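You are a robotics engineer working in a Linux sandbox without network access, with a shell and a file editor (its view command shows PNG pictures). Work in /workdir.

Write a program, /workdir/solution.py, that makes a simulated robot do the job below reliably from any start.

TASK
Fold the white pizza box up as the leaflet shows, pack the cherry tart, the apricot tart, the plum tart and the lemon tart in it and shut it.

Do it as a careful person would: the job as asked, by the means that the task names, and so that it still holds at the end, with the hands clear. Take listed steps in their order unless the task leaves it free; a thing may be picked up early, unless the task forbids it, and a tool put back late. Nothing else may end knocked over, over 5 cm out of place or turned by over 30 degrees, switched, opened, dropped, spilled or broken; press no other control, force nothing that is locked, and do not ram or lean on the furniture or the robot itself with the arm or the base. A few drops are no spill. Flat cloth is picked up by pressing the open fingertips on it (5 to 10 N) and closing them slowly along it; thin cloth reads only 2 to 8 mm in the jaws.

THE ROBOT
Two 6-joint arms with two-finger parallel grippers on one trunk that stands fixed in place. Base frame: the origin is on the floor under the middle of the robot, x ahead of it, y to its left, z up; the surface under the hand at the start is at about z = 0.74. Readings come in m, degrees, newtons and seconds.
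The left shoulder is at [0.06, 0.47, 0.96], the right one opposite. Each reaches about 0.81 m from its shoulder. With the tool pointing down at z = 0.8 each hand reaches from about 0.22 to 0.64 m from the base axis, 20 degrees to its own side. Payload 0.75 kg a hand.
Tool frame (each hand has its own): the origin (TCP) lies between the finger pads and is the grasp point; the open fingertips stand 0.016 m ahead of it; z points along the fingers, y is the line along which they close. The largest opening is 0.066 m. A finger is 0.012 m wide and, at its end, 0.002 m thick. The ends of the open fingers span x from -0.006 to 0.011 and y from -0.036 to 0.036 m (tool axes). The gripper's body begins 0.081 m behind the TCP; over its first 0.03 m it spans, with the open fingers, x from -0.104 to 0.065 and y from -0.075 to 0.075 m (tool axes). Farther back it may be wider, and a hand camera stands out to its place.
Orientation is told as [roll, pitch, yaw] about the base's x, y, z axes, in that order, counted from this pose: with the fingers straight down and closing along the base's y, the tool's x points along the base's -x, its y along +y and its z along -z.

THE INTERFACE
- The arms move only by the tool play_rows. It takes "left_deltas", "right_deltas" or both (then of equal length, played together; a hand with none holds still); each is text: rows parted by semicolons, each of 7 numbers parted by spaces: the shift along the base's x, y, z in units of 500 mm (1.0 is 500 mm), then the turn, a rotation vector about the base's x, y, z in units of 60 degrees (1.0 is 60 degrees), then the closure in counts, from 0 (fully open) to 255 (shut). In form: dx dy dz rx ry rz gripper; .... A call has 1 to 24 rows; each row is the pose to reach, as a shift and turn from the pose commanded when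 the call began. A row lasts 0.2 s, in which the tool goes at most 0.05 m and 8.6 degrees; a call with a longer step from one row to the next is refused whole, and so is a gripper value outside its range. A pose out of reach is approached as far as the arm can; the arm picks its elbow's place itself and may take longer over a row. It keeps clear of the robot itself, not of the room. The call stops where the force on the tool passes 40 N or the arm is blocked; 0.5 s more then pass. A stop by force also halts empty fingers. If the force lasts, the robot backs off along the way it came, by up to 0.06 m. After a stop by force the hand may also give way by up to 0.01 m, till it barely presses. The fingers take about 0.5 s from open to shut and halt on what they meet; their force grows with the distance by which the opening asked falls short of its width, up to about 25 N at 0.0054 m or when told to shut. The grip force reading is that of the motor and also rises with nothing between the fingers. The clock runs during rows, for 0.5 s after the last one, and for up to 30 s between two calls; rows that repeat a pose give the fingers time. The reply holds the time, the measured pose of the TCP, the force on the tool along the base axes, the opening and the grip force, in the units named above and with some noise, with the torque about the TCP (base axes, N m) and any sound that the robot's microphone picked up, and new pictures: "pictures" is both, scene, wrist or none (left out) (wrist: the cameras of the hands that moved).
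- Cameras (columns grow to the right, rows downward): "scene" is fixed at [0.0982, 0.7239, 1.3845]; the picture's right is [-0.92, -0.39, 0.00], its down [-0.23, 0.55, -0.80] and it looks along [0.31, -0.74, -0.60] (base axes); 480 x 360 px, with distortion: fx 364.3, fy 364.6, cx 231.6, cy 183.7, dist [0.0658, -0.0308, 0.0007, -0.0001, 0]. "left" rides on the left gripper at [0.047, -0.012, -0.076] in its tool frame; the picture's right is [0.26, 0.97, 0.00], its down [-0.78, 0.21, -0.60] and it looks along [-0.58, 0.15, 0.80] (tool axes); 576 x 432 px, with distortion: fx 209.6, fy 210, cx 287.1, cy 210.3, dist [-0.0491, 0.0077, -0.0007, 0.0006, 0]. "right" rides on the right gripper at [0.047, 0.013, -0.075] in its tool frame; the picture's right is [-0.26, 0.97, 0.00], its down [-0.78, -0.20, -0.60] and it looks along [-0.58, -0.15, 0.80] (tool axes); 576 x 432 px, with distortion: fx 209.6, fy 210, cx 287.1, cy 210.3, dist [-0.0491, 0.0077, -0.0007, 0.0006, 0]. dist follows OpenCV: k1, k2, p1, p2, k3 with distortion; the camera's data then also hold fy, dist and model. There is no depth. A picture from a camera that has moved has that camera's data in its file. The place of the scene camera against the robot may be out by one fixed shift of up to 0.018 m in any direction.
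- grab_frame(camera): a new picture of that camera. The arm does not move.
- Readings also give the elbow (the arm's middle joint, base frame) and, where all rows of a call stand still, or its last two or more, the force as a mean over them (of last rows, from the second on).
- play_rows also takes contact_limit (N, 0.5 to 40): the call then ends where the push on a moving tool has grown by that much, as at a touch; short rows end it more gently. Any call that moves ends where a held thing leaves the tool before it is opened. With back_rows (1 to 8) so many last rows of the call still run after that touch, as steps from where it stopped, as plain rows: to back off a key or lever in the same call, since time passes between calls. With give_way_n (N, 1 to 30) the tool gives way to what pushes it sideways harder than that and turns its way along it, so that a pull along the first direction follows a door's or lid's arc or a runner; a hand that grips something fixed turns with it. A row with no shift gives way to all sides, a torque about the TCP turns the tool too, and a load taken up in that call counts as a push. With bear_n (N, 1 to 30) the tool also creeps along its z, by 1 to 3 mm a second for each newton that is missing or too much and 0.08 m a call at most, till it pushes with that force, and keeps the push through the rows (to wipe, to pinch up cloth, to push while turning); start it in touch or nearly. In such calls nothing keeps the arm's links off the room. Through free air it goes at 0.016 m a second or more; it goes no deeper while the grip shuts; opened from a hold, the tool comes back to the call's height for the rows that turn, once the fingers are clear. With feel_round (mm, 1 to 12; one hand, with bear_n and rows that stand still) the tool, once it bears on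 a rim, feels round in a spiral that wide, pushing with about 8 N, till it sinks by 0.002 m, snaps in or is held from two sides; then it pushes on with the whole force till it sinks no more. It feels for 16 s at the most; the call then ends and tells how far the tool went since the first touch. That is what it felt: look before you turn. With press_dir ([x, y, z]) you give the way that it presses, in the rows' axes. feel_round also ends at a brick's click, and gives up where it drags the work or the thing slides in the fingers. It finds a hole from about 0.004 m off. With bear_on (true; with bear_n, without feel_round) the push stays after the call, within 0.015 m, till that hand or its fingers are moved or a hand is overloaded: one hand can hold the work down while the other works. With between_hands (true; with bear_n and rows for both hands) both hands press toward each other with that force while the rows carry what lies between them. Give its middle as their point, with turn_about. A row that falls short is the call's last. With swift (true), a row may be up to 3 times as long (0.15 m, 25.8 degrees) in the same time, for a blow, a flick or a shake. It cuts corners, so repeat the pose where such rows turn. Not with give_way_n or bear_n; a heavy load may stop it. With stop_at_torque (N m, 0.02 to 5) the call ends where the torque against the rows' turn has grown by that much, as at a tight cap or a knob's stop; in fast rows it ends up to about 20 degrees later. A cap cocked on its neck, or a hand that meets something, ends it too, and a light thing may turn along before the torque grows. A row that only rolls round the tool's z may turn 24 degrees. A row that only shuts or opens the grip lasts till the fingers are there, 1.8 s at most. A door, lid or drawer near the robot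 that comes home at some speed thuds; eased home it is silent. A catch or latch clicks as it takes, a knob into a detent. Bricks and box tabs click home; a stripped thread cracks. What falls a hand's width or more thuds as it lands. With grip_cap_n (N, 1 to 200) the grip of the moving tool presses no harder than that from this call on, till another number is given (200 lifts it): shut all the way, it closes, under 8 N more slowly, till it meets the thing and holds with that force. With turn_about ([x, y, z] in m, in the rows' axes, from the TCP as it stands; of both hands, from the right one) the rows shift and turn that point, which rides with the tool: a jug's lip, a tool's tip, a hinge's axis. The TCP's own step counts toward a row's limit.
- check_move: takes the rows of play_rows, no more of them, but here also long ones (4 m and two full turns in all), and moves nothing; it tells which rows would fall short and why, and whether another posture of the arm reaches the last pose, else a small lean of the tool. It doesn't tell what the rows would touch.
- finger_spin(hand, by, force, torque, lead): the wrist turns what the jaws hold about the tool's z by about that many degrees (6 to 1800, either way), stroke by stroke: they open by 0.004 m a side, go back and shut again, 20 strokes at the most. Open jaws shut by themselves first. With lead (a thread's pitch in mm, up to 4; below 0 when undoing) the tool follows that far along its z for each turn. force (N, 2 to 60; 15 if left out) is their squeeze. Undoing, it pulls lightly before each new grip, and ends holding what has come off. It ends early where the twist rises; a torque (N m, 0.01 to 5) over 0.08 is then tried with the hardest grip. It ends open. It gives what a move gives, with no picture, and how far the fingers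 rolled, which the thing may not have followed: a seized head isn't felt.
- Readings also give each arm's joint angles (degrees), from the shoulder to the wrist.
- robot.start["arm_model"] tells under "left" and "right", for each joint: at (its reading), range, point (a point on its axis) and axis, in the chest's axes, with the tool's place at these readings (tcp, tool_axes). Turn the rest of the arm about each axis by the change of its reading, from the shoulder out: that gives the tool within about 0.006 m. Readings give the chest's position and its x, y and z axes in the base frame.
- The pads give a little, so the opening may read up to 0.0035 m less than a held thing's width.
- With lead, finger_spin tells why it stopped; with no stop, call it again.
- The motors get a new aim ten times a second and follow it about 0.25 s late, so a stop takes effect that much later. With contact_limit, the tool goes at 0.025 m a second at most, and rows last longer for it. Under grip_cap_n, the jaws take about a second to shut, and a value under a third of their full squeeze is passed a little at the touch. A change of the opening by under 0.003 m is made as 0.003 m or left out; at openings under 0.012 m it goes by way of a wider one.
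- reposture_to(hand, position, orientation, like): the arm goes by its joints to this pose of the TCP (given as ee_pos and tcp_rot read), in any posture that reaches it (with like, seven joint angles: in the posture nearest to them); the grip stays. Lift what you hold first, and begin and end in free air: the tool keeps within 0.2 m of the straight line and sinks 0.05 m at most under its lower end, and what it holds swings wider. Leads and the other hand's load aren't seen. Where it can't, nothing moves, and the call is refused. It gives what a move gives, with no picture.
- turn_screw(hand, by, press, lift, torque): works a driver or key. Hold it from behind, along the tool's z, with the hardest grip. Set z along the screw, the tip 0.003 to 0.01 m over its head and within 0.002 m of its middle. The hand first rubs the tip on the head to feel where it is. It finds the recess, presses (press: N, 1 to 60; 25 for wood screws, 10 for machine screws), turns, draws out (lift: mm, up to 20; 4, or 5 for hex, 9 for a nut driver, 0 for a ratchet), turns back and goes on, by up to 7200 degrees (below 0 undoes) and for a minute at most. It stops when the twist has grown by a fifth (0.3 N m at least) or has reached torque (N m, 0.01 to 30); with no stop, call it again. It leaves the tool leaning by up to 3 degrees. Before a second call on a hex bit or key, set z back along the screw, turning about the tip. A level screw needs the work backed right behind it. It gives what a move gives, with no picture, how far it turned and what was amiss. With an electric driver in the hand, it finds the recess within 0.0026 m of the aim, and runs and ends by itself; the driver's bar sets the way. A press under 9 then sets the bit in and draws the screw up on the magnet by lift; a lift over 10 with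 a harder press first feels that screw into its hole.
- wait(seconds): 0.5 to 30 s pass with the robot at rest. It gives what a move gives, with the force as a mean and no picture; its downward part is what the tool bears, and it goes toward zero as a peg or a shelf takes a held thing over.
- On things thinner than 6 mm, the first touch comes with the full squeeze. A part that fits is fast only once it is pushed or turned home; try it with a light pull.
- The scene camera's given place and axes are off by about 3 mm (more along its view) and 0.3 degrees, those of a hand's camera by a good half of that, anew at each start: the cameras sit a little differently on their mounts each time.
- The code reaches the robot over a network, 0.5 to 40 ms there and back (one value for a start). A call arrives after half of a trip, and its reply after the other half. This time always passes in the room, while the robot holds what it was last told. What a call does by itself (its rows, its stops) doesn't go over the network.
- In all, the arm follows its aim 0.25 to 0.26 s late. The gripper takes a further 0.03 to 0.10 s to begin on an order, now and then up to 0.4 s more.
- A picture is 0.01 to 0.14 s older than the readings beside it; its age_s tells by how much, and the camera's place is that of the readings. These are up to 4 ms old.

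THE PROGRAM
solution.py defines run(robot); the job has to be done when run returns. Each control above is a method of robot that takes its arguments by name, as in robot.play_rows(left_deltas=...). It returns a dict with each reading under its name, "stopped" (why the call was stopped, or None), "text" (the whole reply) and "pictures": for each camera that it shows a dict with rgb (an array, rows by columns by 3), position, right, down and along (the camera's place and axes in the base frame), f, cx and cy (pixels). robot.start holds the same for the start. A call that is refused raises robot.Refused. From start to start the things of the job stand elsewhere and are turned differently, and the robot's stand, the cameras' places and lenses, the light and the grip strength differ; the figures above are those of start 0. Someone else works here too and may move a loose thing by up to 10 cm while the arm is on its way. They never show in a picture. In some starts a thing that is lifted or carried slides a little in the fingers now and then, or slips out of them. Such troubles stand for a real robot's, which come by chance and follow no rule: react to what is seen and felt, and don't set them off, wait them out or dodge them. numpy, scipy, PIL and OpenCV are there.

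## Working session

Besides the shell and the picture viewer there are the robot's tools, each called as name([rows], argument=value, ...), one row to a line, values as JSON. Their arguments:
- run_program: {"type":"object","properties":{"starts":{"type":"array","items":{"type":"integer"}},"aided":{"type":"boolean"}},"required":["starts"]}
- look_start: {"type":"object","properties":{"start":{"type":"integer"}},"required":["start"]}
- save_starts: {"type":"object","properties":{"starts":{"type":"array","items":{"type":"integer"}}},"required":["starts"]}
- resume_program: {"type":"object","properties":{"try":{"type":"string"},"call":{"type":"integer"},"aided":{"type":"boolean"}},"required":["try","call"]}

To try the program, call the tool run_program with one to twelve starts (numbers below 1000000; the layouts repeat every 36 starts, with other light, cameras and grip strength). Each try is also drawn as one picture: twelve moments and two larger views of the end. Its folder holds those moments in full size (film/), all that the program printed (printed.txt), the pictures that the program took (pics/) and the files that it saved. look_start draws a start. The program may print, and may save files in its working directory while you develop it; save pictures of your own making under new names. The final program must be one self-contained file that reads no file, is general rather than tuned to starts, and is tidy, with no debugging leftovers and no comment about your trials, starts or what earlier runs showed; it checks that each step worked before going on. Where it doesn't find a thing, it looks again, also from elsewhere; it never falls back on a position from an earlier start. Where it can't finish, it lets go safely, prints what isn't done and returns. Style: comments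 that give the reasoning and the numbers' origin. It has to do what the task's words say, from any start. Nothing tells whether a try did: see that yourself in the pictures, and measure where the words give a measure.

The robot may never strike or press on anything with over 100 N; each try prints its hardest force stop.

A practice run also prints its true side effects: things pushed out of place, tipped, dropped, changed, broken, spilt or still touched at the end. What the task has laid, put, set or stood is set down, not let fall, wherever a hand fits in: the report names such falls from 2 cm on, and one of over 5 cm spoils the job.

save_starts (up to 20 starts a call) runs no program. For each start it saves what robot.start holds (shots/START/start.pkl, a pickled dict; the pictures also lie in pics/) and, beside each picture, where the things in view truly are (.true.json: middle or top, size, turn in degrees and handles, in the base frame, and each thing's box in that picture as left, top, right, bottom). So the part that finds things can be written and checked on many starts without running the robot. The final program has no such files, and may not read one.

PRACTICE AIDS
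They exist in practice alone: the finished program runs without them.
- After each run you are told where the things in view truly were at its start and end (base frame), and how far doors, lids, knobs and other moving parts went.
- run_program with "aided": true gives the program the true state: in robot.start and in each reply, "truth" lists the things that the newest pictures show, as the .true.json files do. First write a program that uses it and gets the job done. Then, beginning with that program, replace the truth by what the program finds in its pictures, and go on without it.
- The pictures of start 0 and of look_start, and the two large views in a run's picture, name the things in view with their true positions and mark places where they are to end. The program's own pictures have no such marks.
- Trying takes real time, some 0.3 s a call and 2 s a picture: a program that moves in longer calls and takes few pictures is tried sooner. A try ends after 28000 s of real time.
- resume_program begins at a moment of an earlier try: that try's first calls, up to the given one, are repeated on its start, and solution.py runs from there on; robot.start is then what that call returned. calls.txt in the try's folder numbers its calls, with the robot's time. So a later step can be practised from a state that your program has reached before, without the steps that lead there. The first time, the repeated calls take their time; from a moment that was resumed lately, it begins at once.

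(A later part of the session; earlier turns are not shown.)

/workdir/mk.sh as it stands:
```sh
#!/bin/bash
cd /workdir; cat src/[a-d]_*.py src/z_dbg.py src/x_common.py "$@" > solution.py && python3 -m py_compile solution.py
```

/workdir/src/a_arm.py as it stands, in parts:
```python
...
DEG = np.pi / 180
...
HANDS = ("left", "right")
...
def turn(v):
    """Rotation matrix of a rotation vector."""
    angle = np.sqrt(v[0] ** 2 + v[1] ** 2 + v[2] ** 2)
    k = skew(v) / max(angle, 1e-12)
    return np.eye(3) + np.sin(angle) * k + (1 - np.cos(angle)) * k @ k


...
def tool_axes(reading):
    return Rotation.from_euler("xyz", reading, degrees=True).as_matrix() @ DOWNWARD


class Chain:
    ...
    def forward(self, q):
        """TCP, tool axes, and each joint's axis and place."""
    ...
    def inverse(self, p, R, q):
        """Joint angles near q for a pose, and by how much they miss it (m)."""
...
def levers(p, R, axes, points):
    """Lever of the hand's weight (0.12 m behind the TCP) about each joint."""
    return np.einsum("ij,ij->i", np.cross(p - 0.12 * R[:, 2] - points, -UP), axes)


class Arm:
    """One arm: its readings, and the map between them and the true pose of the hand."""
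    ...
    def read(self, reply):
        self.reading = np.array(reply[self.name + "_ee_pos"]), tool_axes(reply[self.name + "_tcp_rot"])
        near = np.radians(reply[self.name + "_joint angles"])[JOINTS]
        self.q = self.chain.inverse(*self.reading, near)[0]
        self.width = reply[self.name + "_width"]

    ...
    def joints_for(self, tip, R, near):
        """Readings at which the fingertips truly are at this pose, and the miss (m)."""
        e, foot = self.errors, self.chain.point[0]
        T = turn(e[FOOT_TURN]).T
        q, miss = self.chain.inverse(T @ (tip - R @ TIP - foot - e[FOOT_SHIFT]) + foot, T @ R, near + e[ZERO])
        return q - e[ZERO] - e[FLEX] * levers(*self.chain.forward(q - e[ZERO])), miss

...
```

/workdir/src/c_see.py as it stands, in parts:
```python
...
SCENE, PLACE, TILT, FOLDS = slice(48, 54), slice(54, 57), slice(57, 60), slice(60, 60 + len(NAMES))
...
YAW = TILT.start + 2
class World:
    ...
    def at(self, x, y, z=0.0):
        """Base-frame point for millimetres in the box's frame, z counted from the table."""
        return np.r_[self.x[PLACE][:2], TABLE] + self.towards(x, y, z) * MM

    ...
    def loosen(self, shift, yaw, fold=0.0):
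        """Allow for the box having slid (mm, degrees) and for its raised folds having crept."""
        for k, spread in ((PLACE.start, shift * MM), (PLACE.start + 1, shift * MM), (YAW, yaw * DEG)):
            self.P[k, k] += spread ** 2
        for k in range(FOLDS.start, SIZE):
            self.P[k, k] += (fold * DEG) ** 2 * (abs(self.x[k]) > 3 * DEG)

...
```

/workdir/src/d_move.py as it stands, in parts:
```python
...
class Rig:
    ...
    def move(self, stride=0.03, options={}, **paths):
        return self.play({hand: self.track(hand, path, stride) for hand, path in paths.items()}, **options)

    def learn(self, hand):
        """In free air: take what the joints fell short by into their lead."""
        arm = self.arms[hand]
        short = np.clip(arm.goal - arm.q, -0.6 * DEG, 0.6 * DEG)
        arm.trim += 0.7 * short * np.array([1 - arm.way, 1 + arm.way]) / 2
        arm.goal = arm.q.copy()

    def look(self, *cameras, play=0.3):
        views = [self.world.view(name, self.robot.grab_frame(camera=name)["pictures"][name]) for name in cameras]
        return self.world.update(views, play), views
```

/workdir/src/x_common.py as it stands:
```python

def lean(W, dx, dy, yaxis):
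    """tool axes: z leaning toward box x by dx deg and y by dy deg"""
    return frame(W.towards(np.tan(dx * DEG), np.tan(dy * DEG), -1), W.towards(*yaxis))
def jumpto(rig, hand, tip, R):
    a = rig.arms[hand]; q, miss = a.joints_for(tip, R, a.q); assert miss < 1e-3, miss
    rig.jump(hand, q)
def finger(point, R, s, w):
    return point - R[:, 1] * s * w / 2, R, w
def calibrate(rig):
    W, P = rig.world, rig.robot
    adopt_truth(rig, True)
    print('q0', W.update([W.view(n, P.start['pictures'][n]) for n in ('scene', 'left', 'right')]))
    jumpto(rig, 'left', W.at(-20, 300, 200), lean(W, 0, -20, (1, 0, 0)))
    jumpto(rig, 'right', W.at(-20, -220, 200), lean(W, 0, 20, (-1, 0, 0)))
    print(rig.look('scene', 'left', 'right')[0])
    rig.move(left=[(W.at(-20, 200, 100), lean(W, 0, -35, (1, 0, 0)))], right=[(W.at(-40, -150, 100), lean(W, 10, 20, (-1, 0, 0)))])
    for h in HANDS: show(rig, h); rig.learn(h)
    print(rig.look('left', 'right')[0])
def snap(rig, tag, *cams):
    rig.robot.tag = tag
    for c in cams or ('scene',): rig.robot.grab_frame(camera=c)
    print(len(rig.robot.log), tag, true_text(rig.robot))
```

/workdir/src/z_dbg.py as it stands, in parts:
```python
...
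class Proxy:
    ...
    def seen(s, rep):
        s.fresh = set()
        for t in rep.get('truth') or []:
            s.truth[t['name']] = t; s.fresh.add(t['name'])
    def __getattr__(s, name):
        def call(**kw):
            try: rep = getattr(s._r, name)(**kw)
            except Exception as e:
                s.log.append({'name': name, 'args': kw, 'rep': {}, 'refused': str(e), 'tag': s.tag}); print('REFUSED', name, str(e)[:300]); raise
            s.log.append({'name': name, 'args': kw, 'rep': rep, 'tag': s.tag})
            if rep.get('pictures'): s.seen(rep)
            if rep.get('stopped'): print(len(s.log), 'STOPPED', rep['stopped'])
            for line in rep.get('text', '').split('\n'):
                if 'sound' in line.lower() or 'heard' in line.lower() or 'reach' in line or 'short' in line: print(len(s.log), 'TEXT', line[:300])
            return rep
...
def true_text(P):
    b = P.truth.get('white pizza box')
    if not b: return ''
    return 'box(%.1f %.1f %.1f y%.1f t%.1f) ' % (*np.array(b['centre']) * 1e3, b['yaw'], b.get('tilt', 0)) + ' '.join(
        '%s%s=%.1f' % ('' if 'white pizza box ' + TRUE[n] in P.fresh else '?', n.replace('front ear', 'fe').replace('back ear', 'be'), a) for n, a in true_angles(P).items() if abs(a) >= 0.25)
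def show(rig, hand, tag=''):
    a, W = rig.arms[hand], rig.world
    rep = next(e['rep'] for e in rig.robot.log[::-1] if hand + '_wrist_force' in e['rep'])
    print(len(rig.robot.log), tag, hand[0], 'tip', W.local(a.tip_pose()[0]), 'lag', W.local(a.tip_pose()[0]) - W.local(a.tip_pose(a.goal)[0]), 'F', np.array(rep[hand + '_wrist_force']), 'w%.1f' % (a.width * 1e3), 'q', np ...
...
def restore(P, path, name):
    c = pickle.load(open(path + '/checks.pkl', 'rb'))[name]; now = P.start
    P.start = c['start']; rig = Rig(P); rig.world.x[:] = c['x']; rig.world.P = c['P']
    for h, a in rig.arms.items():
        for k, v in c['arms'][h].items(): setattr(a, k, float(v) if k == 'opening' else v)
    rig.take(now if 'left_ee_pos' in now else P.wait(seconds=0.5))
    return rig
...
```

resume_program(try="008_start22", call=15, aided=true)

```text
start 22: the program ran to its end; ended at 70 s after 33 calls; force stops 0; side effects: tart box is still touched; picture: runs/010_start22/film.png
truly, at the start (base frame, m): white pizza box middle [0.433, -0.051, 0.741], turned 6.0 degrees; cherry tart middle [0.504, 0.412, 0.751], turned 147.0 degrees; white pizza box inside top [0.433, -0.05, 0.743], turned 6.0 degrees; apricot tart middle [0.319, -0.343, 0.751], turned 64.0 degrees; plum tart middle [0.359, 0.401, 0.751], turned -90.0 degrees; lemon tart middle [0.466, -0.283, 0.751], turned 17.0 degrees; white pizza box left front ear middle [0.332, -0.186, 0.741], turned to -0.0 degrees (shut 90.0, open 0.0); white pizza box left side middle [0.318, -0.064, 0.741], turned to 0.0 degrees (shut 90.0, open 0.0); white pizza box front wall middle [0.446, -0.171, 0.741], turned to -0.0 degrees (shut 90.0, open 0.0); white pizza box wall top middle [0.449, -0.199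, 0.741], turned to -0.0 degrees (shut 90.0, open 0.0); white pizza box lid middle [0.407, 0.183, 0.741], turned to 0.0 degrees (shut 90.0, open 0.0); white pizza box left lid wing middle [0.302, 0.175, 0.741], turned to 0.0 degrees (shut 90.0, open 0.0); white pizza box inner wall middle [0.452, -0.225, 0.741], turned to 0.0 degrees (shut 90.0, open 0.0); white pizza box lid flap middle [0.395, 0.294, 0.741], turned to 0.0 degrees (shut 90.0, open 0.0); white pizza box left back ear middle [0.305, 0.055, 0.741], turned to 0.0 degrees (shut 90.0, open 0.0); white pizza box back wall middle [0.42, 0.069, 0.741], turned to -0.0 degrees (shut 90.0, open 0.0)
truly, at the end (base frame, m): white pizza box middle [0.443, -0.059, 0.741], turned 7.0 degrees; cherry tart middle [0.504, 0.412, 0.751], turned 147.0 degrees; white pizza box inside top [0.443, -0.057, 0.743], turned 7.0 degrees; apricot tart middle [0.319, -0.343, 0.751], turned 64.0 degrees; plum tart middle [0.359, 0.401, 0.751], turned -90.0 degrees; lemon tart middle [0.466, -0.283, 0.751], turned 17.0 degrees; white pizza box back wall middle [0.428, 0.061, 0.741], turned to 0.1 degrees (shut 90.0, open 0.0); white pizza box left side middle [0.328, -0.073, 0.742], turned to 0.1 degrees (shut 90.0, open 0.0); white pizza box left front ear middle [0.344, -0.194, 0.742], turned to 0.0 degrees (shut 90.0, open 0.0); white pizza box left back ear middle [0.314, 0.046, 0.742], turned to 0.2 degrees (shut 90.0, open 0.0); white pizza box right back ear middle [0.543, 0.075, 0.742], turned to 0.1 degrees (shut 90.0, open 0.0); white pizza box right side middle [0.558, -0.044, 0.742], turned to 0.1 degrees (shut 90.0, open 0.0); white pizza box front wall middle [0.458, -0.178, 0.742], turned to 0.3 degrees (shut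 90.0, open 0.0); white pizza box lid middle [0.414, 0.176, 0.742], turned to -0.1 degrees (shut 90.0, open 0.0); white pizza box wall top middle [0.462, -0.206, 0.742], turned to -0.0 degrees (shut 90.0, open 0.0); white pizza box inner wall middle [0.465, -0.232, 0.742], turned to -0.0 degrees (shut 90.0, open 0.0)
truly, parts that move: white pizza box left front ear turns from 90 (shut) to 0 (open) degrees: -0 at the start, -0 to -0 on the way, 0 at the end; white pizza box left side turns from 90 (shut) to 0 (open) degrees: 0 at the start, 0 to 0.2 on the way, 0.1 at the end; white pizza box front wall turns from 90 (shut) to 0 (open) degrees: -0 at the start, -0 to 0.4 on the way, 0.3 at the end; white pizza box wall top turns from 90 (shut) to 0 (open) degrees: -0 at the start, -0 to -0 on the way, -0 at the end; white pizza box lid turns from 90 (shut) to 0 (open) degrees: 0 at the start, -0.2 to 0 on the way, -0.1 at the end; white pizza box left lid wing turns from 90 (shut) to 0 (open) degrees: 0 at the start, 0 to 0 on the way, 0 at the end; white pizza box inner wall turns from 90 (shut) to 0 (open) degrees: 0 at the start, 0 to 0 on the way, -0 at the end; white pizza box lid flap turns from 90 (shut) to 0 (open) degrees: 0 at the start, 0 to 0 on the way, 0 at the end
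```

```bash
cd /workdir && d=$(ls -d runs/* | tail -1); echo $d; cat $d/out.txt
```

```text
runs/010_start22
1  l tip [ 3.2 47.4  6.5] lag [  3.2 -10.6  26.5] F [-5.8  5.6 26.7] w0.0 q [ 44.  49.  83.  59.  28. -88.]
0.8446754617287415 [433.  -52.5 741.4] 6.694318709915073 box(439.0 -58.0 741.0 y6.0 t0.0) front=0.3
3 down r tip [-112.7  -20.3    6.1] lag [-0.2  1.5  2.8] F [-10.8 -13.2  12.9] w66.0 q [ 56.  32. 108.   3.  21. -48.]
4 push r tip [-104.6  -18.2    4.6] lag [-11.6   3.5   1.3] F [-19.4 -17.   15.8] w66.0 q [ 55.  34. 105.   5.  24. -50.]
5 push box(440.0 -58.0 741.0 y6.0 t0.0) 
6 10 r tip [-101.4  -21.6    6.7] lag [-8.9  0.1 -4.5] F [-8.5 -4.  -9.3] w66.0 q [ 54.  33. 104.   4.  25. -49.]
7 arc10 box(442.0 -58.0 741.0 y7.0 t0.0) front=0.4
8 20 r tip [-89.8 -21.1  17.8] lag [1.2 0.7 0.8] F [-1.6 -2.1 -8.7] w66.0 q [ 54.  33. 103.   3.  26. -49.]
9 arc20 box(443.0 -58.0 741.0 y7.0 t0.0) front=0.4
10 30 r tip [-87.3 -22.1  23.2] lag [ 1.1 -0.4  0.9] F [-1.6 -1.3 -8.8] w66.0 q [ 53.  32. 103.   4.  27. -51.]
11 arc30 box(443.0 -58.0 741.0 y7.0 t0.0) front=0.4
12 45 r tip [-82.2 -22.4  29.3] lag [ 0.9 -0.6 -0.1] F [-2.1 -0.6 -9.2] w66.0 q [ 53.  31. 102.   4.  28. -51.]
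13 arc45 box(443.0 -58.0 741.0 y7.0 t0.0) front=0.4
14 60 r tip [-74.7 -21.   36.9] lag [1.3 0.8 2.1] F [-2.1 -2.  -7.7] w66.0 q [ 52.  31. 101.   4.  29. -52.]
15 arc60 box(443.0 -58.0 741.0 y7.0 t0.0) front=0.4
15  l tip [ 4.5 50.1  6.8] lag [  6.1 -11.   26.8] F [-6.8  5.7 24. ] w0.0 q [ 44.  49.  82.  59.  28. -88.]
17 released box(443.0 -58.0 741.0 y7.0 t0.0) front=0.4
18 -90 r tip [-58.4 -21.   34.6] lag [-0.9  0.7 -0.8] F [-10.3  -9.9   2.6] w66.0 q [ 50.  33.  97.   5.  31. -54.]
19 x-90 box(443.0 -58.0 741.0 y7.0 t0.0) front=0.4
21 released box(443.0 -58.0 741.0 y7.0 t0.0) front=0.4
22 -75 r tip [-42.5 -21.6  35. ] lag [-0.   0.1 -0.3] F [-10.4 -10.3   1.9] w66.0 q [ 49.  35.  94.   5.  33. -55.]
23 x-75 box(443.0 -58.0 741.0 y7.0 t0.0) front=0.4
25 released box(443.0 -58.0 741.0 y7.0 t0.0) front=0.4
26 -60 r tip [-27.7 -20.5  34. ] lag [-0.2  1.2 -1.4] F [-10.4 -10.4   2.5] w66.0 q [ 48.  37.  91.   6.  35. -56.]
27 x-60 box(443.0 -58.0 741.0 y7.0 t0.0) front=0.4
29 released box(443.0 -58.0 741.0 y7.0 t0.0) front=0.4
31 wait box(443.0 -58.0 741.0 y7.0 t0.0) front=0.3
33 wait box(443.0 -59.0 741.0 y7.0 t0.0) front=0.3
```

```bash
cd /workdir && cat > w/stiff.py <<'EOF'
import pickle
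for f in ('src/a_arm.py',): exec(open(f).read())
np.set_printoptions(precision=2,suppress=True,linewidth=200)
D=pickle.load(open('runs/008_start22/log.pkl','rb')); S=D['start']
rows=[]
for tail in (D['log'][15:],pickle.load(open('runs/009_start22/log.pkl','rb'))['log'],pickle.load(open('runs/010_start22/log.pkl','rb'))['log']):
    sent={}; arms={h:Arm(h,S,np.zeros(24)) for h in HANDS}
    for e in D['log'][:15]+tail:
        a=e['args']
        if e['name']=='reposture_to': sent[a['hand']]=np.array(a['position']),tool_axes(a['orientation'])
        if e['name']!='play_rows': continue
        for h in HANDS:
            if h+'_deltas' in a:
                v=np.array(a[h+'_deltas'].split(';')[-1].split(),float); sent[h]=sent[h][0]+v[:3]*.5,turn(v[3:6]*60*DEG)@sent[h][1]
                A=arms[h]; A.read(e['rep']); qc=A.chain.inverse(*sent[h],A.q)[0]; p,R,ax,pt=A.chain.forward(A.q)
                J=np.vstack([np.cross(ax,p-pt).T,ax.T]); tau=-J.T@np.r_[e['rep'][h+'_wrist_force'],e['rep'][h+'_moment']]
                rows.append(np.r_[qc-A.q,tau,levers(p,R,ax,pt)])
rows=np.array(rows)
for j in range(6):
    X=np.c_[rows[:,j],rows[:,12+j],np.ones(len(rows))]; c=np.linalg.lstsq(X,rows[:,6+j],rcond=None)[0]
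    print(j,c,'resid',np.std(X@c-rows[:,6+j]),'std',rows[:,6+j].std(),'dq range',rows[:,j].min()/DEG,rows[:,j].max()/DEG)
EOF
python3 w/stiff.py; python3 - <<'EOF'
import pickle
D=pickle.load(open('/workdir/runs/010_start22/log.pkl','rb'))
print(D['log'][5]['rep']['text'])
EOF
```

```text
0 [127.74   0.    -0.31] resid 0.5457583884936722 std 0.9986930617396884 dq range -1.2680951961514129 0.3725510751522392
1 [125.15  11.65  -3.22] resid 1.8126656135184531 std 3.5419276020623442 dq range -2.825414654400046 2.2840359239317514
2 [354.01   6.47   0.12] resid 1.3629105889536293 std 3.0848780078469047 dq range -1.388637224022809 0.41118600000804806
3 [23.45 -7.28 -0.07] resid 0.325237426345306 std 0.42249245739570745 dq range -1.2947407728579925 1.1573819568579915
4 [ 18.66 -16.85  -0.4 ] resid 1.5772508217733898 std 1.6045004784414798 dq range -0.9236329297552505 0.6724734272715185
5 [  -0.44 -937.51   -0.01] resid 0.06932632012355208 std 0.06959973181568271 dq range -1.0022702314540737 1.0005956312333717
time: 18.6
left_ee_pos: [0.4278, 0.0012, 0.7586]
left_tcp_rot: [0.6, -40.0, -83.5]
left_wrist_force: [-5.2, 5.0, 23.6]
left_moment: [-0.04, 0.32, -0.33]
left_width: 0.0
left_finger_force: 19.4
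left_joint angles: [44.2, 49.2, 0.0, 82.5, 59.4, 27.7, -88.3]
left_elbow: [0.251, 0.2849, 1.111]
right_ee_pos: [0.3311, -0.0794, 0.7648]
right_tcp_rot: [-11.2, -13.1, 101.5]
right_wrist_force: [-8.5, -4.0, -9.3]
right_moment: [0.26, 0.01, -0.08]
right_width: 0.066
right_finger_force: 0.1
right_joint angles: [54.5, 33.4, 0.0, 104.3, 4.0, 25.3, -49.1]
right_elbow: [0.1851, -0.295, 1.178]
right joints allow a turn about the tool's z of: [220.0, -120.0]
chest position: [-0.0001, 0.0, 0.96]
chest axes: [[1.0, 0.0, 0.0005], [0.0, 1.0, 0.0], [-0.0005, 0.0, 1.0]]
```

```bash
cd /workdir && cat > w/crop.py <<'EOF'
import sys,pickle,cv2,numpy as np
# crop.py out x0 y0 x1 y1 scale cols  rundir:call,call ...
out=sys.argv[1]; x0,y0,x1,y1=map(int,sys.argv[2:6]); sc=float(sys.argv[6]); cols=int(sys.argv[7]); ims=[]
for a in sys.argv[8:]:
    d,_,ks=a.partition(':'); L=pickle.load(open('runs/'+d+'/log.pkl','rb'))['log']
    for k in ks.split(','):
        for n,c in L[int(k)-1]['rep']['pictures'].items():
            im=cv2.resize(c['rgb'][y0:y1,x0:x1,::-1],None,fx=sc,fy=sc,interpolation=cv2.INTER_CUBIC); im=(255*(im/255.)**0.6).astype(np.uint8)
            cv2.putText(im,f"{d[:3]} {k} {L[int(k)-1].get('tag','')}",(3,14),0,0.5,(0,255,255),1); ims.append(im)
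while len(ims)%cols: ims.append(ims[0]*0)
cv2.imwrite(out,np.vstack([np.hstack(ims[i:i+cols]) for i in range(0,len(ims),cols)]))
EOF
python3 w/crop.py w/a.png 325 120 395 190 5 4 009_start22:6,10,14,16,22,28,30,38 010_start22:5,7,9
```

```text
(no output)
```

View /workdir/w/a.png

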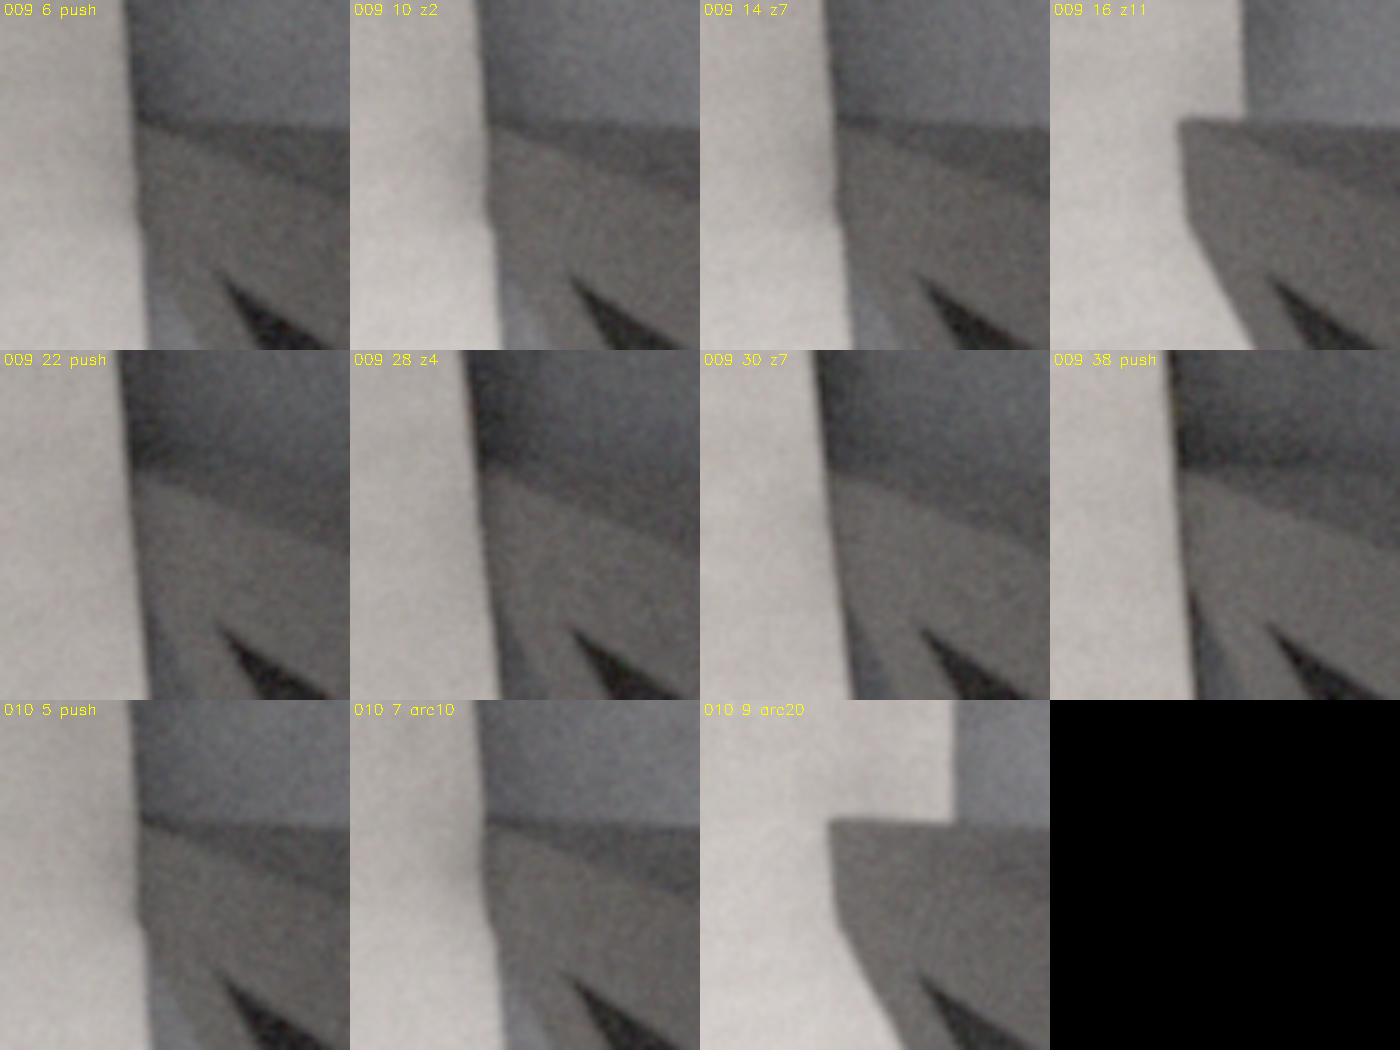

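```bash
cd /workdir && cat > src/e5.py <<'EOF'
def experiment(P):
    rig = restore(P, '/workdir/runs/008_start22', 'down'); W = rig.world
    RR0 = lean(W, 10, 15, (-1, 0, 0)); RR = lean(W, 0, 25, (0, 1, 0)); x = -114
    rig.move(stride=.02, right=[finger(W.at(-148, -40, 30), RR0, 1, .066), finger(W.at(x, -162, 30), RR, -1, .066), finger(W.at(x, -162, 12), RR, -1, .066)]); rig.learn('right')
    W.loosen(3, 1); print(rig.look('right')[0], W.x[PLACE] * 1e3, W.x[YAW] / DEG, true_text(P))
    rig.move(stride=.004, right=[finger(W.at(x, -160, -2), RR, -1, .066)]); show(rig, 'right', 'down')
    r = 61 - 6
    rig.move(stride=.004, right=[finger(W.at(x, -93.2 - r, -2), RR, -1, .066)]); show(rig, 'right', 'push'); snap(rig, 'push', 'right')
    for th in (5, 10, 20, 30, 45):
        rig.move(stride=.002, right=[finger(W.at(x, -93.2 - r * np.cos(th * DEG), r * np.sin(th * DEG)), RR, -1, .066)]); show(rig, 'right', th); snap(rig, f'arc{th}', 'right')
    for y in (-93, -75, -55):
        rig.move(stride=.01, right=[finger(W.at(x, -160, 20), RR, -1, .066)]); snap(rig, 'released', 'right')
        rig.move(stride=.006, right=[finger(W.at(x, y, 35), RR, -1, .066)]); show(rig, 'right', y); snap(rig, f'y{y}', 'right')
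    rig.move(stride=.01, right=[finger(W.at(x, -150, 30), RR, -1, .066)]); snap(rig, 'released', 'right')
    for i in range(2): P.wait(seconds=15); snap(rig, 'wait', 'right')
EOF
./mk.sh src/e5.py
```

```text
(no output)
```

resume_program(try="008_start22", call=15, aided=true)

```text
start 22: the program ran to its end; ended at 77 s after 33 calls; force stops 0; side effects: tart box is still touched; picture: runs/011_start22/film.png
truly, at the start (base frame, m): white pizza box middle [0.433, -0.051, 0.741], turned 6.0 degrees; cherry tart middle [0.504, 0.412, 0.751], turned 147.0 degrees; white pizza box inside top [0.433, -0.05, 0.743], turned 6.0 degrees; apricot tart middle [0.319, -0.343, 0.751], turned 64.0 degrees; plum tart middle [0.359, 0.401, 0.751], turned -90.0 degrees; lemon tart middle [0.466, -0.283, 0.751], turned 17.0 degrees; white pizza box left front ear middle [0.332, -0.186, 0.741], turned to -0.0 degrees (shut 90.0, open 0.0); white pizza box left side middle [0.318, -0.064, 0.741], turned to 0.0 degrees (shut 90.0, open 0.0); white pizza box front wall middle [0.446, -0.171, 0.741], turned to -0.0 degrees (shut 90.0, open 0.0); white pizza box wall top middle [0.449, -0.199, 0.741], turned to -0.0 degrees (shut 90.0, open 0.0); white pizza box lid middle [0.407, 0.183, 0.741], turned to 0.0 degrees (shut 90.0, open 0.0); white pizza box left lid wing middle [0.302, 0.175, 0.741], turned to 0.0 degrees (shut 90.0, open 0.0); white pizza box inner wall middle [0.452, -0.225, 0.741], turned to 0.0 degrees (shut 90.0, open 0.0); white pizza box lid flap middle [0.395, 0.294, 0.741], turned to 0.0 degrees (shut 90.0, open 0.0); white pizza box left back ear middle [0.305, 0.055, 0.741], turned to 0.0 degrees (shut 90.0, open 0.0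); white pizza box back wall middle [0.42, 0.069, 0.741], turned to -0.0 degrees (shut 90.0, open 0.0)
truly, at the end (base frame, m): white pizza box middle [0.437, -0.056, 0.741], turned 6.0 degrees; cherry tart middle [0.504, 0.412, 0.751], turned 147.0 degrees; white pizza box inside top [0.437, -0.054, 0.743], turned 6.0 degrees; apricot tart middle [0.319, -0.343, 0.751], turned 64.0 degrees; plum tart middle [0.359, 0.401, 0.751], turned -90.0 degrees; lemon tart middle [0.466, -0.283, 0.751], turned 17.0 degrees; white pizza box back wall middle [0.425, 0.064, 0.741], turned to 0.0 degrees (shut 90.0, open 0.0); white pizza box left front ear middle [0.334, -0.188, 0.75], turned to 15.9 degrees (shut 90.0, open 0.0); white pizza box right back ear middle [0.54, 0.075, 0.742], turned to 0.1 degrees (shut 90.0, open 0.0); white pizza box left back ear middle [0.31, 0.052, 0.742], turned to 0.1 degrees (shut 90.0, open 0.0); white pizza box front wall middle [0.449, -0.176, 0.742], turned to -0.0 degrees (shut 90.0, open 0.0); white pizza box wall top middle [0.452, -0.203, 0.742], turned to -0.0 degrees (shut 90.0, open 0.0); white pizza box inner wall middle [0.454, -0.23, 0.742], turned to -0.0 degrees (shut 90.0, open 0.0); white pizza box left side middle [0.322, -0.068, 0.742], turned to 0.2 degrees (shut 90.0, open 0.0); white pizza box right side middle [0.552, -0.044, 0.742], turned to 0.1 degrees (shut 90.0, open 0.0); white pizza box lid middle [0.413, 0.179, 0.742], turned to -0.0 degrees (shut 90.0, open 0.0)
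truly, parts that move: white pizza box left front ear turns from 90 (shut) to 0 (open) degrees: -0 at the start, -0 to 40.3 on the way, 15.9 at the end; white pizza box left side turns from 90 (shut) to 0 (open) degrees: 0 at the start, 0 to 0.2 on the way, 0.2 at the end; white pizza box front wall turns from 90 (shut) to 0 (open) degrees: -0 at the start, -0 to -0 on the way, -0 at the end; white pizza box wall top turns from 90 (shut) to 0 (open) degrees: -0 at the start, -0 to -0 on the way, -0 at the end; white pizza box lid turns from 90 (shut) to 0 (open) degrees: 0 at the start, -0.1 to 0 on the way, -0 at the end; white pizza box left lid wing turns from 90 (shut) to 0 (open) degrees: 0 at the start, 0 to 0 on the way, 0 at the end; white pizza box inner wall turns from 90 (shut) to 0 (open) degrees: 0 at the start, 0 to 0 on the way, -0 at the end; white pizza box lid flap turns from 90 (shut) to 0 (open) degrees: 0 at the start, 0 to 0 on the way, 0 at the end
```

```bash
cd /workdir && d=$(ls -d runs/* | tail -1); echo $d; cat $d/out.txt
```

```text
runs/011_start22
0.7015946104985623 [431.  -52.  741.4] 6.494453098835228 box(436.0 -55.0 741.0 y6.0 t0.0) 
3 down r tip [-114.4 -129.6   15.1] lag [-0.6  0.5  3.2] F [-14.7 -12.6  18. ] w65.8 q [ 34.  26. 122.  47.  29. -18.]
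4 push r tip [-110.4 -123.4   14.9] lag [ 3.4 -5.1  2.9] F [ -9.3 -17.8  17.7] w66.0 q [ 35.  26. 121.  46.  28. -16.]
5 push box(436.0 -55.0 741.0 y6.0 t0.0) 
6 5 r tip [-111.5 -122.5   16.2] lag [ 2.3 -4.4 -2.5] F [ 4.9 -2.5 -9.4] w66.0 q [ 35.  26. 121.  45.  29. -15.]
7 arc5 box(436.0 -55.0 741.0 y6.0 t0.0) fe-=1.5
8 10 r tip [-111.8 -122.5   21.9] lag [ 2.1 -5.1 -1.6] F [-1.  -5.4 -8.9] w66.0 q [ 35.  25. 121.  43.  29. -13.]
9 arc10 box(436.0 -55.0 741.0 y6.0 t0.0) fe-=6.8
10 20 r tip [-111.6 -120.4   30.7] lag [ 2.3 -5.4 -2.1] F [-2.4 -8.8 -8.6] w66.0 q [ 36.  24. 120.  41.  31. -10.]
11 arc20 box(436.0 -55.0 741.0 y6.0 t0.0) fe-=15.6
12 30 r tip [-111.5 -116.    41.8] lag [ 2.3 -5.   0.4] F [ 0.1 -6.7 -5.5] w66.0 q [ 36.  22. 120.  39.  31.  -8.]
13 arc30 box(436.0 -55.0 741.0 y6.0 t0.0) fe-=27.0
14 45 r tip [-111.2 -108.5   53.5] lag [ 2.6 -6.3  0.6] F [ -3.6 -10.8  -3.1] w66.0 q [ 37.  21. 119.  37.  33.  -4.]
15 arc45 box(436.0 -55.0 741.0 y6.0 t0.0) fe-=40.3
17 released box(436.0 -55.0 741.0 y6.0 t0.0) fe-=15.9
18 -93 r tip [-114.2  -63.2   48.9] lag [-0.3 -0.1 -0. ] F [-8.6 -8.8  2.3] w66.0 q [ 43.  24. 114.  36.  32.   3.]
19 y-93 box(436.0 -55.0 741.0 y6.0 t0.0) fe-=15.9
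21 released box(436.0 -55.0 741.0 y6.0 t0.0) fe-=15.9
22 -75 r tip [-113.7  -46.2   48. ] lag [ 0.1 -1.1 -0.9] F [-7.6 -8.5  3.2] w66.0 q [ 45.  26. 111.  34.  32.   6.]
23 y-75 box(436.0 -55.0 741.0 y6.0 t0.0) fe-=15.9
25 released box(436.0 -56.0 741.0 y6.0 t0.0) fe-=15.9
26 -55 r tip [-113.3  -26.1   48.7] lag [ 0.6 -1.  -0.2] F [-7.7 -9.1  4.2] w66.0 q [ 48.  27. 108.  33.  32.  10.]
27 y-55 box(436.0 -56.0 741.0 y6.0 t0.0) fe-=15.9
29 released box(436.0 -56.0 741.0 y6.0 t0.0) fe-=15.9
31 wait box(437.0 -56.0 741.0 y6.0 t0.0) fe-=15.9
33 wait box(437.0 -56.0 741.0 y6.0 t0.0) fe-=15.9
```

```bash
cd /workdir
python3 - <<'EOF'
import re
s=open('/workdir/src/z_dbg.py').read()
s=s.replace("""            if rep.get('pictures'): s.seen(rep)
""","""            if s.rig: s.log[-1]['state'] = dict(x=s.rig.world.x.copy(), arms={h: dict(goal=a.goal.copy(), way=a.way.copy(), trim=a.trim.copy(), sent=a.sent) for h, a in s.rig.arms.items()})
            if rep.get('pictures'): s.seen(rep)
""").replace("P.start = c['start']; rig = Rig(P);","P.start = c['start']; rig = P.rig = Rig(P);")
open('/workdir/src/z_dbg.py','w').write(s)
EOF
cat > src/e6.py <<'EOF'
def experiment(P):
    rig = restore(P, '/workdir/runs/008_start22', 'down'); W = rig.world
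    RL = lean(W, 0, -38, (1, 0, 0))
    rig.move(left=[(W.at(0, 78, 40), RL, 0), (W.at(0, 250, 150), RL, 0)], right=[(W.at(-110, -40, 60), lean(W, 10, 15, (-1, 0, 0)), 0)])
    rng = np.random.default_rng(1); a = rig.arms['right']; n = 0
    while n < 14:
        R = lean(W, rng.uniform(-35, 30), rng.uniform(-15, 40), (-1, rng.uniform(0, 3), 0)); x, y = rng.uniform(-60, 60), rng.uniform(-120, 0)
        q, miss = a.joints_for(W.at(x, y, 0), R, a.q)
        if miss > 1e-4 or q[4] < 20 * DEG or abs(q[3]) > 90 * DEG: continue
        n += 1
        rig.move(right=[(W.at(x, y, 50), R, 0)]); rig.move(stride=.01, right=[(W.at(x, y, 12), R, 0)]); P.log[-1]['tag'] = 'free'; show(rig, 'right', 'free')
        for z in (-8, -22):
            rig.move(stride=.005, right=[(W.at(x, y, z), R, 0)]); P.log[-1]['tag'] = 'press'
        show(rig, 'right', 'press')
        rig.move(right=[(W.at(x, y, 50), R, 0)])
EOF
./mk.sh src/e6.py
```

```text
(no output)
```

resume_program(try="008_start22", call=15)

```text
start 22: the program ran to its end; ended at 27 s after 10 calls; force stops 1, the hardest at 40 N; side effects: none; picture: runs/012_start22/film.png
truly, at the start (base frame, m): white pizza box middle [0.433, -0.051, 0.741], turned 6.0 degrees; cherry tart middle [0.504, 0.412, 0.751], turned 147.0 degrees; white pizza box inside top [0.433, -0.05, 0.743], turned 6.0 degrees; apricot tart middle [0.319, -0.343, 0.751], turned 64.0 degrees; plum tart middle [0.359, 0.401, 0.751], turned -90.0 degrees; lemon tart middle [0.466, -0.283, 0.751], turned 17.0 degrees; white pizza box left front ear middle [0.332, -0.186, 0.741], turned to -0.0 degrees (shut 90.0, open 0.0); white pizza box left side middle [0.318, -0.064, 0.741], turned to 0.0 degrees (shut 90.0, open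 0.0); white pizza box front wall middle [0.446, -0.171, 0.741], turned to -0.0 degrees (shut 90.0, open 0.0); white pizza box wall top middle [0.449, -0.199, 0.741], turned to -0.0 degrees (shut 90.0, open 0.0); white pizza box lid middle [0.407, 0.183, 0.741], turned to 0.0 degrees (shut 90.0, open 0.0); white pizza box left lid wing middle [0.302, 0.175, 0.741], turned to 0.0 degrees (shut 90.0, open 0.0); white pizza box inner wall middle [0.452, -0.225, 0.741], turned to 0.0 degrees (shut 90.0, open 0.0); white pizza box lid flap middle [0.395, 0.294, 0.741], turned to 0.0 degrees (shut 90.0, open 0.0); white pizza box left back ear middle [0.305, 0.055, 0.741], turned to 0.0 degrees (shut 90.0, open 0.0); white pizza box back wall middle [0.42, 0.069, 0.741], turned to -0.0 degrees (shut 90.0, open 0.0)
truly, at the end (base frame, m): white pizza box middle [0.461, -0.04, 0.742], turned 13.0 degrees; cherry tart middle [0.504, 0.412, 0.751], turned 147.0 degrees; white pizza box inside top [0.461, -0.039, 0.743], turned 13.0 degrees; apricot tart middle [0.319, -0.343, 0.751], turned 64.0 degrees; plum tart middle [0.359, 0.401, 0.751], turned -90.0 degrees; lemon tart middle [0.466, -0.283, 0.751], turned 17.0 degrees; white pizza box front wall middle [0.489, -0.158, 0.742], turned to -0.0 degrees (shut 90.0, open 0.0); white pizza box wall top middle [0.496, -0.184, 0.742], turned to 1.0 degrees (shut 90.0, open 0.0); white pizza box inner wall middle [0.502, -0.211, 0.742], turned to 0.0 degrees (shut 90.0, open 0.0); white pizza box left front ear middle [0.377, -0.186, 0.742], turned to 0.5 degrees (shut 90.0, open 0.0); white pizza box right front ear middle [0.602, -0.133, 0.742], turned to 0.1 degrees (shut 90.0, open 0.0); white pizza box left side middle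 [0.349, -0.067, 0.742], turned to 0.1 degrees (shut 90.0, open 0.0); white pizza box lid middle [0.407, 0.19, 0.741], turned to 0.0 degrees (shut 90.0, open 0.0); white pizza box right side middle [0.574, -0.014, 0.742], turned to 0.2 degrees (shut 90.0, open 0.0); white pizza box lid flap middle [0.381, 0.298, 0.742], turned to 0.0 degrees (shut 90.0, open 0.0); white pizza box right lid wing middle [0.509, 0.217, 0.742], turned to 0.0 degrees (shut 90.0, open 0.0)
truly, parts that move: white pizza box left front ear turns from 90 (shut) to 0 (open) degrees: -0 at the start, -0 to 0.5 on the way, 0.5 at the end; white pizza box left side turns from 90 (shut) to 0 (open) degrees: 0 at the start, 0 to 0.1 on the way, 0.1 at the end; white pizza box front wall turns from 90 (shut) to 0 (open) degrees: -0 at the start, -0 to 0.2 on the way, -0 at the end; white pizza box wall top turns from 90 (shut) to 0 (open) degrees: -0 at the start, -0.1 to 1 on the way, 1 at the end; white pizza box lid turns from 90 (shut) to 0 (open) degrees: 0 at the start, -0.1 to 0 on the way, 0 at the end; white pizza box left lid wing turns from 90 (shut) to 0 (open) degrees: 0 at the start, 0 to 0 on the way, 0 at the end; white pizza box inner wall turns from 90 (shut) to 0 (open) degrees: 0 at the start, 0 to 0 on the way, 0 at the end; white pizza box lid flap turns from 90 (shut) to 0 (open) degrees: 0 at the start, 0 to 0 on the way, 0 at the end
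```

```bash
cd /workdir && d=$(ls -d runs/* | tail -1); echo $d; cat $d/out.txt
```

```text
runs/012_start22
3 free r tip [ 56.6 -82.1  14.7] lag [2.8 0.4 2.7] F [-0.1 -0.4  4.9] w0.0 q [ 27.  49.  78.  45.  50. -85.]
5 press r tip [ 62.7 -78.5   1.8] lag [ 8.9  4.1 23.8] F [-17.5 -12.4  25.5] w0.0 q [ 27.  51.  77.  48.  49. -87.]
8 free r tip [   6.3 -116.9   11.4] lag [ 0.4 -0.2 -0.6] F [-11.6  -6.4   5.8] w0.0 q [ 27.  43.  88.  37.  52. -51.]
10 STOPPED stopped in row 3 (right hand): the force on the tool passed its limit at 40 N (the readings are from after the stop); the commanded pose is now the measured one
Traceback (most recent call last):
  File "solution.py", line 724, in run
    try: experiment(P)
         ~~~~~~~~~~^^^
  File "solution.py", line 763, in experiment
    rig.move(stride=.005, right=[(W.at(x, y, z), R, 0)]); P.log[-1]['tag'] = 'press'
    ~~~~~~~~^^^^^^^^^^^^^^^^^^^^^^^^^^^^^^^^^^^^^^^^^^^^
  File "solution.py", line 652, in move
    return self.play({hand: self.track(hand, path, stride) for hand, path in paths.items()}, **options)
           ~~~~~~~~~^^^^^^^^^^^^^^^^^^^^^^^^^^^^^^^^^^^^^^^^^^^^^^^^^^^^^^^^^^^^^^^^^^^^^^^^^^^^^^^^^^^
  File "solution.py", line 632, in play
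    raise Halted(reply["stopped"] or "out of reach")
<run_path>.Halted: stopped in row 3 (right hand): the force on the tool passed its limit at 40 N (the readings are from after the stop); the commanded pose is now the measured one
```

```bash
cd /workdir
python3 - <<'EOF'
s=open('/workdir/src/e6.py').read()
s=s.replace("x, y = rng.uniform(-60, 60), rng.uniform(-120, 0)","x, y = rng.uniform(-60, 130), rng.uniform(-260, -225)\n        if np.hypot(x - 5, y + 238) < 75: continue").replace("(-8, -22)","(-7, -14)").replace("rng.uniform(-15, 40)","rng.uniform(-10, 30)").replace("W.at(x, y, 50)","W.at(x, y, 70)").replace("W.at(-110, -40, 60)","W.at(-110, -40, 70)")
s=s.replace("x, y = rng.uniform(-60, 130), rng.uniform(-260, -225)\n        if np.hypot(x - 5, y + 238) < 75: continue","x, y = rng.uniform(120, 150), rng.uniform(-300, -190)")
open('/workdir/src/e6.py','w').write(s)
EOF
./mk.sh src/e6.py
```

```text
(no output)
```

resume_program(try="008_start22", call=15)

```text
start 22: the program ran to its end; ended at 113 s after 71 calls; force stops 0; side effects: none; picture: runs/013_start22/film.png
truly, at the start (base frame, m): white pizza box middle [0.433, -0.051, 0.741], turned 6.0 degrees; cherry tart middle [0.504, 0.412, 0.751], turned 147.0 degrees; white pizza box inside top [0.433, -0.05, 0.743], turned 6.0 degrees; apricot tart middle [0.319, -0.343, 0.751], turned 64.0 degrees; plum tart middle [0.359, 0.401, 0.751], turned -90.0 degrees; lemon tart middle [0.466, -0.283, 0.751], turned 17.0 degrees; white pizza box left front ear middle [0.332, -0.186, 0.741], turned to -0.0 degrees (shut 90.0, open 0.0); white pizza box left side middle [0.318, -0.064, 0.741], turned to 0.0 degrees (shut 90.0, open 0.0); white pizza box front wall middle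 [0.446, -0.171, 0.741], turned to -0.0 degrees (shut 90.0, open 0.0); white pizza box wall top middle [0.449, -0.199, 0.741], turned to -0.0 degrees (shut 90.0, open 0.0); white pizza box lid middle [0.407, 0.183, 0.741], turned to 0.0 degrees (shut 90.0, open 0.0); white pizza box left lid wing middle [0.302, 0.175, 0.741], turned to 0.0 degrees (shut 90.0, open 0.0); white pizza box inner wall middle [0.452, -0.225, 0.741], turned to 0.0 degrees (shut 90.0, open 0.0); white pizza box lid flap middle [0.395, 0.294, 0.741], turned to 0.0 degrees (shut 90.0, open 0.0); white pizza box left back ear middle [0.305, 0.055, 0.741], turned to 0.0 degrees (shut 90.0, open 0.0); white pizza box back wall middle [0.42, 0.069, 0.741], turned to -0.0 degrees (shut 90.0, open 0.0)
truly, at the end (base frame, m): white pizza box middle [0.451, -0.05, 0.741], turned 12.0 degrees; cherry tart middle [0.504, 0.412, 0.751], turned 147.0 degrees; apricot tart middle [0.319, -0.343, 0.751], turned 64.0 degrees; plum tart middle [0.359, 0.401, 0.751], turned -90.0 degrees; lemon tart middle [0.466, -0.283, 0.751], turned 17.0 degrees; white pizza box right front ear middle [0.589, -0.145, 0.742], turned to 0.4 degrees (shut 90.0, open 0.0); white pizza box inner wall middle [0.488, -0.221, 0.742], turned to -0.0 degrees (shut 90.0, open 0.0); white pizza box wall top middle [0.482, -0.194, 0.742], turned to -0.0 degrees (shut 90.0, open 0.0); white pizza box front wall middle [0.476, -0.168, 0.742], turned to 0.3 degrees (shut 90.0, open 0.0); white pizza box lid middle [0.4, 0.181, 0.742], turned to -0.0 degrees (shut 90.0, open 0.0); white pizza box lid flap middle [0.377, 0.29, 0.741], turned to 0.0 degrees (shut 90.0, open 0.0); white pizza box right lid wing middle [0.503, 0.207, 0.742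], turned to 0.0 degrees (shut 90.0, open 0.0); white pizza box left lid wing middle [0.296, 0.162, 0.742], turned to 0.0 degrees (shut 90.0, open 0.0); white pizza box back wall middle [0.425, 0.068, 0.742], turned to 0.0 degrees (shut 90.0, open 0.0); white pizza box right side middle [0.564, -0.025, 0.742], turned to 0.1 degrees (shut 90.0, open 0.0); white pizza box right back ear middle [0.538, 0.092, 0.742], turned to 0.2 degrees (shut 90.0, open 0.0)
truly, parts that move: white pizza box left front ear turns from 90 (shut) to 0 (open) degrees: -0 at the start, -0 to 0.3 on the way, 0.3 at the end; white pizza box left side turns from 90 (shut) to 0 (open) degrees: 0 at the start, 0 to 0.1 on the way, 0 at the end; white pizza box front wall turns from 90 (shut) to 0 (open) degrees: -0 at the start, -0 to 0.3 on the way, 0.3 at the end; white pizza box wall top turns from 90 (shut) to 0 (open) degrees: -0 at the start, -0 to -0 on the way, -0 at the end; white pizza box lid turns from 90 (shut) to 0 (open) degrees: 0 at the start, -0.1 to 0 on the way, -0 at the end; white pizza box left lid wing turns from 90 (shut) to 0 (open) degrees: 0 at the start, 0 to 0 on the way, 0 at the end; white pizza box inner wall turns from 90 (shut) to 0 (open) degrees: 0 at the start, 0 to 0 on the way, -0 at the end; white pizza box lid flap turns from 90 (shut) to 0 (open) degrees: 0 at the start, 0 to 0 on the way, 0 at the end
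```

```bash
cd /workdir && d=$(ls -d runs/* | tail -1); echo $d; grep -v '^ ' $d/out.txt | cut -c1-200
```

```text
runs/013_start22
3 free r tip [ 145.3 -266.4   10.2] lag [-3.1 -0.7 -1.8] F [-21.6  -2.6   5. ] w0.0 q [  9.  60.  52.  26.  71. -80.]
5 press r tip [ 153.8 -266.5   -2.5] lag [ 5.3 -0.8 11.5] F [-27.3  -6.4  15.7] w0.0 q [  9.  63.  49.  27.  70. -81.]
8 free r tip [ 137.  -297.2    9.8] lag [ 0.5 -0.2 -2.2] F [7.  0.9 2.2] w0.0 q [  7.  63.  45.  20.  79. -48.]
10 press r tip [ 139.6 -296.4   -3.5] lag [ 3.1  0.6 10.5] F [ 1.8 -2.2 14.3] w0.0 q [  7.  65.  43.  20.  78. -49.]
13 free r tip [ 142.7 -266.    11. ] lag [-0.9  0.7 -1. ] F [4.2 1.  4.3] w0.0 q [ 16.  47.  75.  10.  42. -47.]
15 press r tip [ 147.1 -266.2   -2.6] lag [ 3.4  0.5 11.4] F [-12.7  -4.   17.8] w0.0 q [ 16.  49.  74.  11.  40. -48.]
18 free r tip [ 127.1 -272.9   10.5] lag [ 1.  -1.7 -1.5] F [5.4 2.9 4.5] w0.0 q [ 20.  61.  45.  -7.  79. -27.]
20 press r tip [ 129.1 -272.8   -3.7] lag [ 3.  -1.7 10.3] F [-28.3 -10.8  15.8] w0.0 q [ 20.  63.  45.  -7.  77. -27.]
23 free r tip [ 149.1 -194.    12.4] lag [-0.3  0.2  0.4] F [3.8 2.3 5.2] w0.0 q [ 27.  53.  62.  -9.  51. -12.]
25 press r tip [ 152.4 -192.4   -3. ] lag [ 3.   1.9 11. ] F [-23.2 -11.   18. ] w0.0 q [ 27.  55.  62.  -9.  48. -12.]
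28 free r tip [ 123.2 -194.2    9.9] lag [-1.6 -0.9 -2.1] F [-0.2  1.2  5.7] w0.0 q [ 24.  48.  74.   8.  43. -42.]
30 press r tip [ 128.6 -192.9   -2.4] lag [ 3.8  0.4 11.6] F [-16.8  -7.8  19.4] w0.0 q [ 24.  50.  73.   8.  42. -43.]
33 free r tip [ 140.5 -236.7    8.7] lag [-2.8 -4.1 -3.3] F [-7.9 -2.6  4.3] w0.0 q [ 24.  65.  38.  -9.  79. -12.]
35 press r tip [ 147.  -234.9   -4.3] lag [ 3.7 -2.4  9.7] F [11.5  5.9 15.9] w0.0 q [ 24.  67.  35.  -9.  78. -11.]
38 free r tip [ 131.9 -296.1    8.7] lag [-1.9 -3.  -3.3] F [-9.5 -2.7  5.3] w0.0 q [ 21.  43.  87. -31.  30.   5.]
40 press r tip [ 138.6 -295.5   -1.9] lag [ 4.8 -2.3 12.1] F [-17.8  -5.   20.2] w0.0 q [ 21.  45.  87. -34.  28.   8.]
43 free r tip [ 124.9 -209.7    9.8] lag [-2.9 -2.1 -2.2] F [-11.9  -4.6   4.9] w0.0 q [ 17.  51.  70.  25.  52. -41.]
45 press r tip [ 131.4 -207.6   -2.2] lag [ 3.6  0.  11.8] F [-22.2  -8.2  16.8] w0.0 q [ 16.  53.  69.  27.  50. -43.]
48 free r tip [ 121.9 -209.4   10.6] lag [-2.5  0.5 -1.4] F [5.3 1.3 4. ] w0.0 q [ 21.  57.  54.   8.  67. -17.]
50 press r tip [ 125.1 -208.3   -3.8] lag [ 0.7  1.5 10.2] F [-24.4 -10.   15.4] w0.0 q [ 21.  59.  53.   9.  66. -17.]
53 free r tip [ 142.6 -278.9    9.5] lag [-1.4  0.1 -2.5] F [-14.   -2.    4.3] w0.0 q [ 10.  51.  70.  23.  52. -75.]
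55 press r tip [ 148.9 -279.1   -2.4] lag [ 4.8 -0.1 11.6] F [-23.4  -4.9  18.7] w0.0 q [ 10.  52.  69.  24.  50. -76.]
58 free r tip [ 125.3 -211.2   11.5] lag [-1.  -2.6 -0.5] F [2.3 1.2 4.4] w0.0 q [26. 51. 65. -7. 55. -4.]
60 press r tip [ 128.1 -210.1   -3.4] lag [ 1.8 -1.5 10.7] F [-21.1 -11.1  19.1] w0.0 q [26. 54. 64. -7. 54. -4.]
63 free r tip [ 118.1 -275.4    9.8] lag [-2.1 -4.3 -2.2] F [-6.  -3.5  4.4] w0.0 q [ 21.  46.  75. -11.  49. -23.]
65 press r tip [ 122.6 -274.6   -3.2] lag [ 2.5 -3.5 10.8] F [-22.1  -7.8  18. ] w0.0 q [ 21.  48.  75. -11.  47. -22.]
68 free r tip [ 136.3 -210.4   10.5] lag [-2.7  0.5 -1.5] F [-5.4 -3.8  5.4] w0.0 q [ 23.  53.  62.   3.  55. -11.]
70 press r tip [ 141.7 -208.3   -3.3] lag [ 2.8  2.6 10.7] F [-25.   -9.9  18.3] w0.0 q [ 22.  55.  61.   3.  53. -11.]
```

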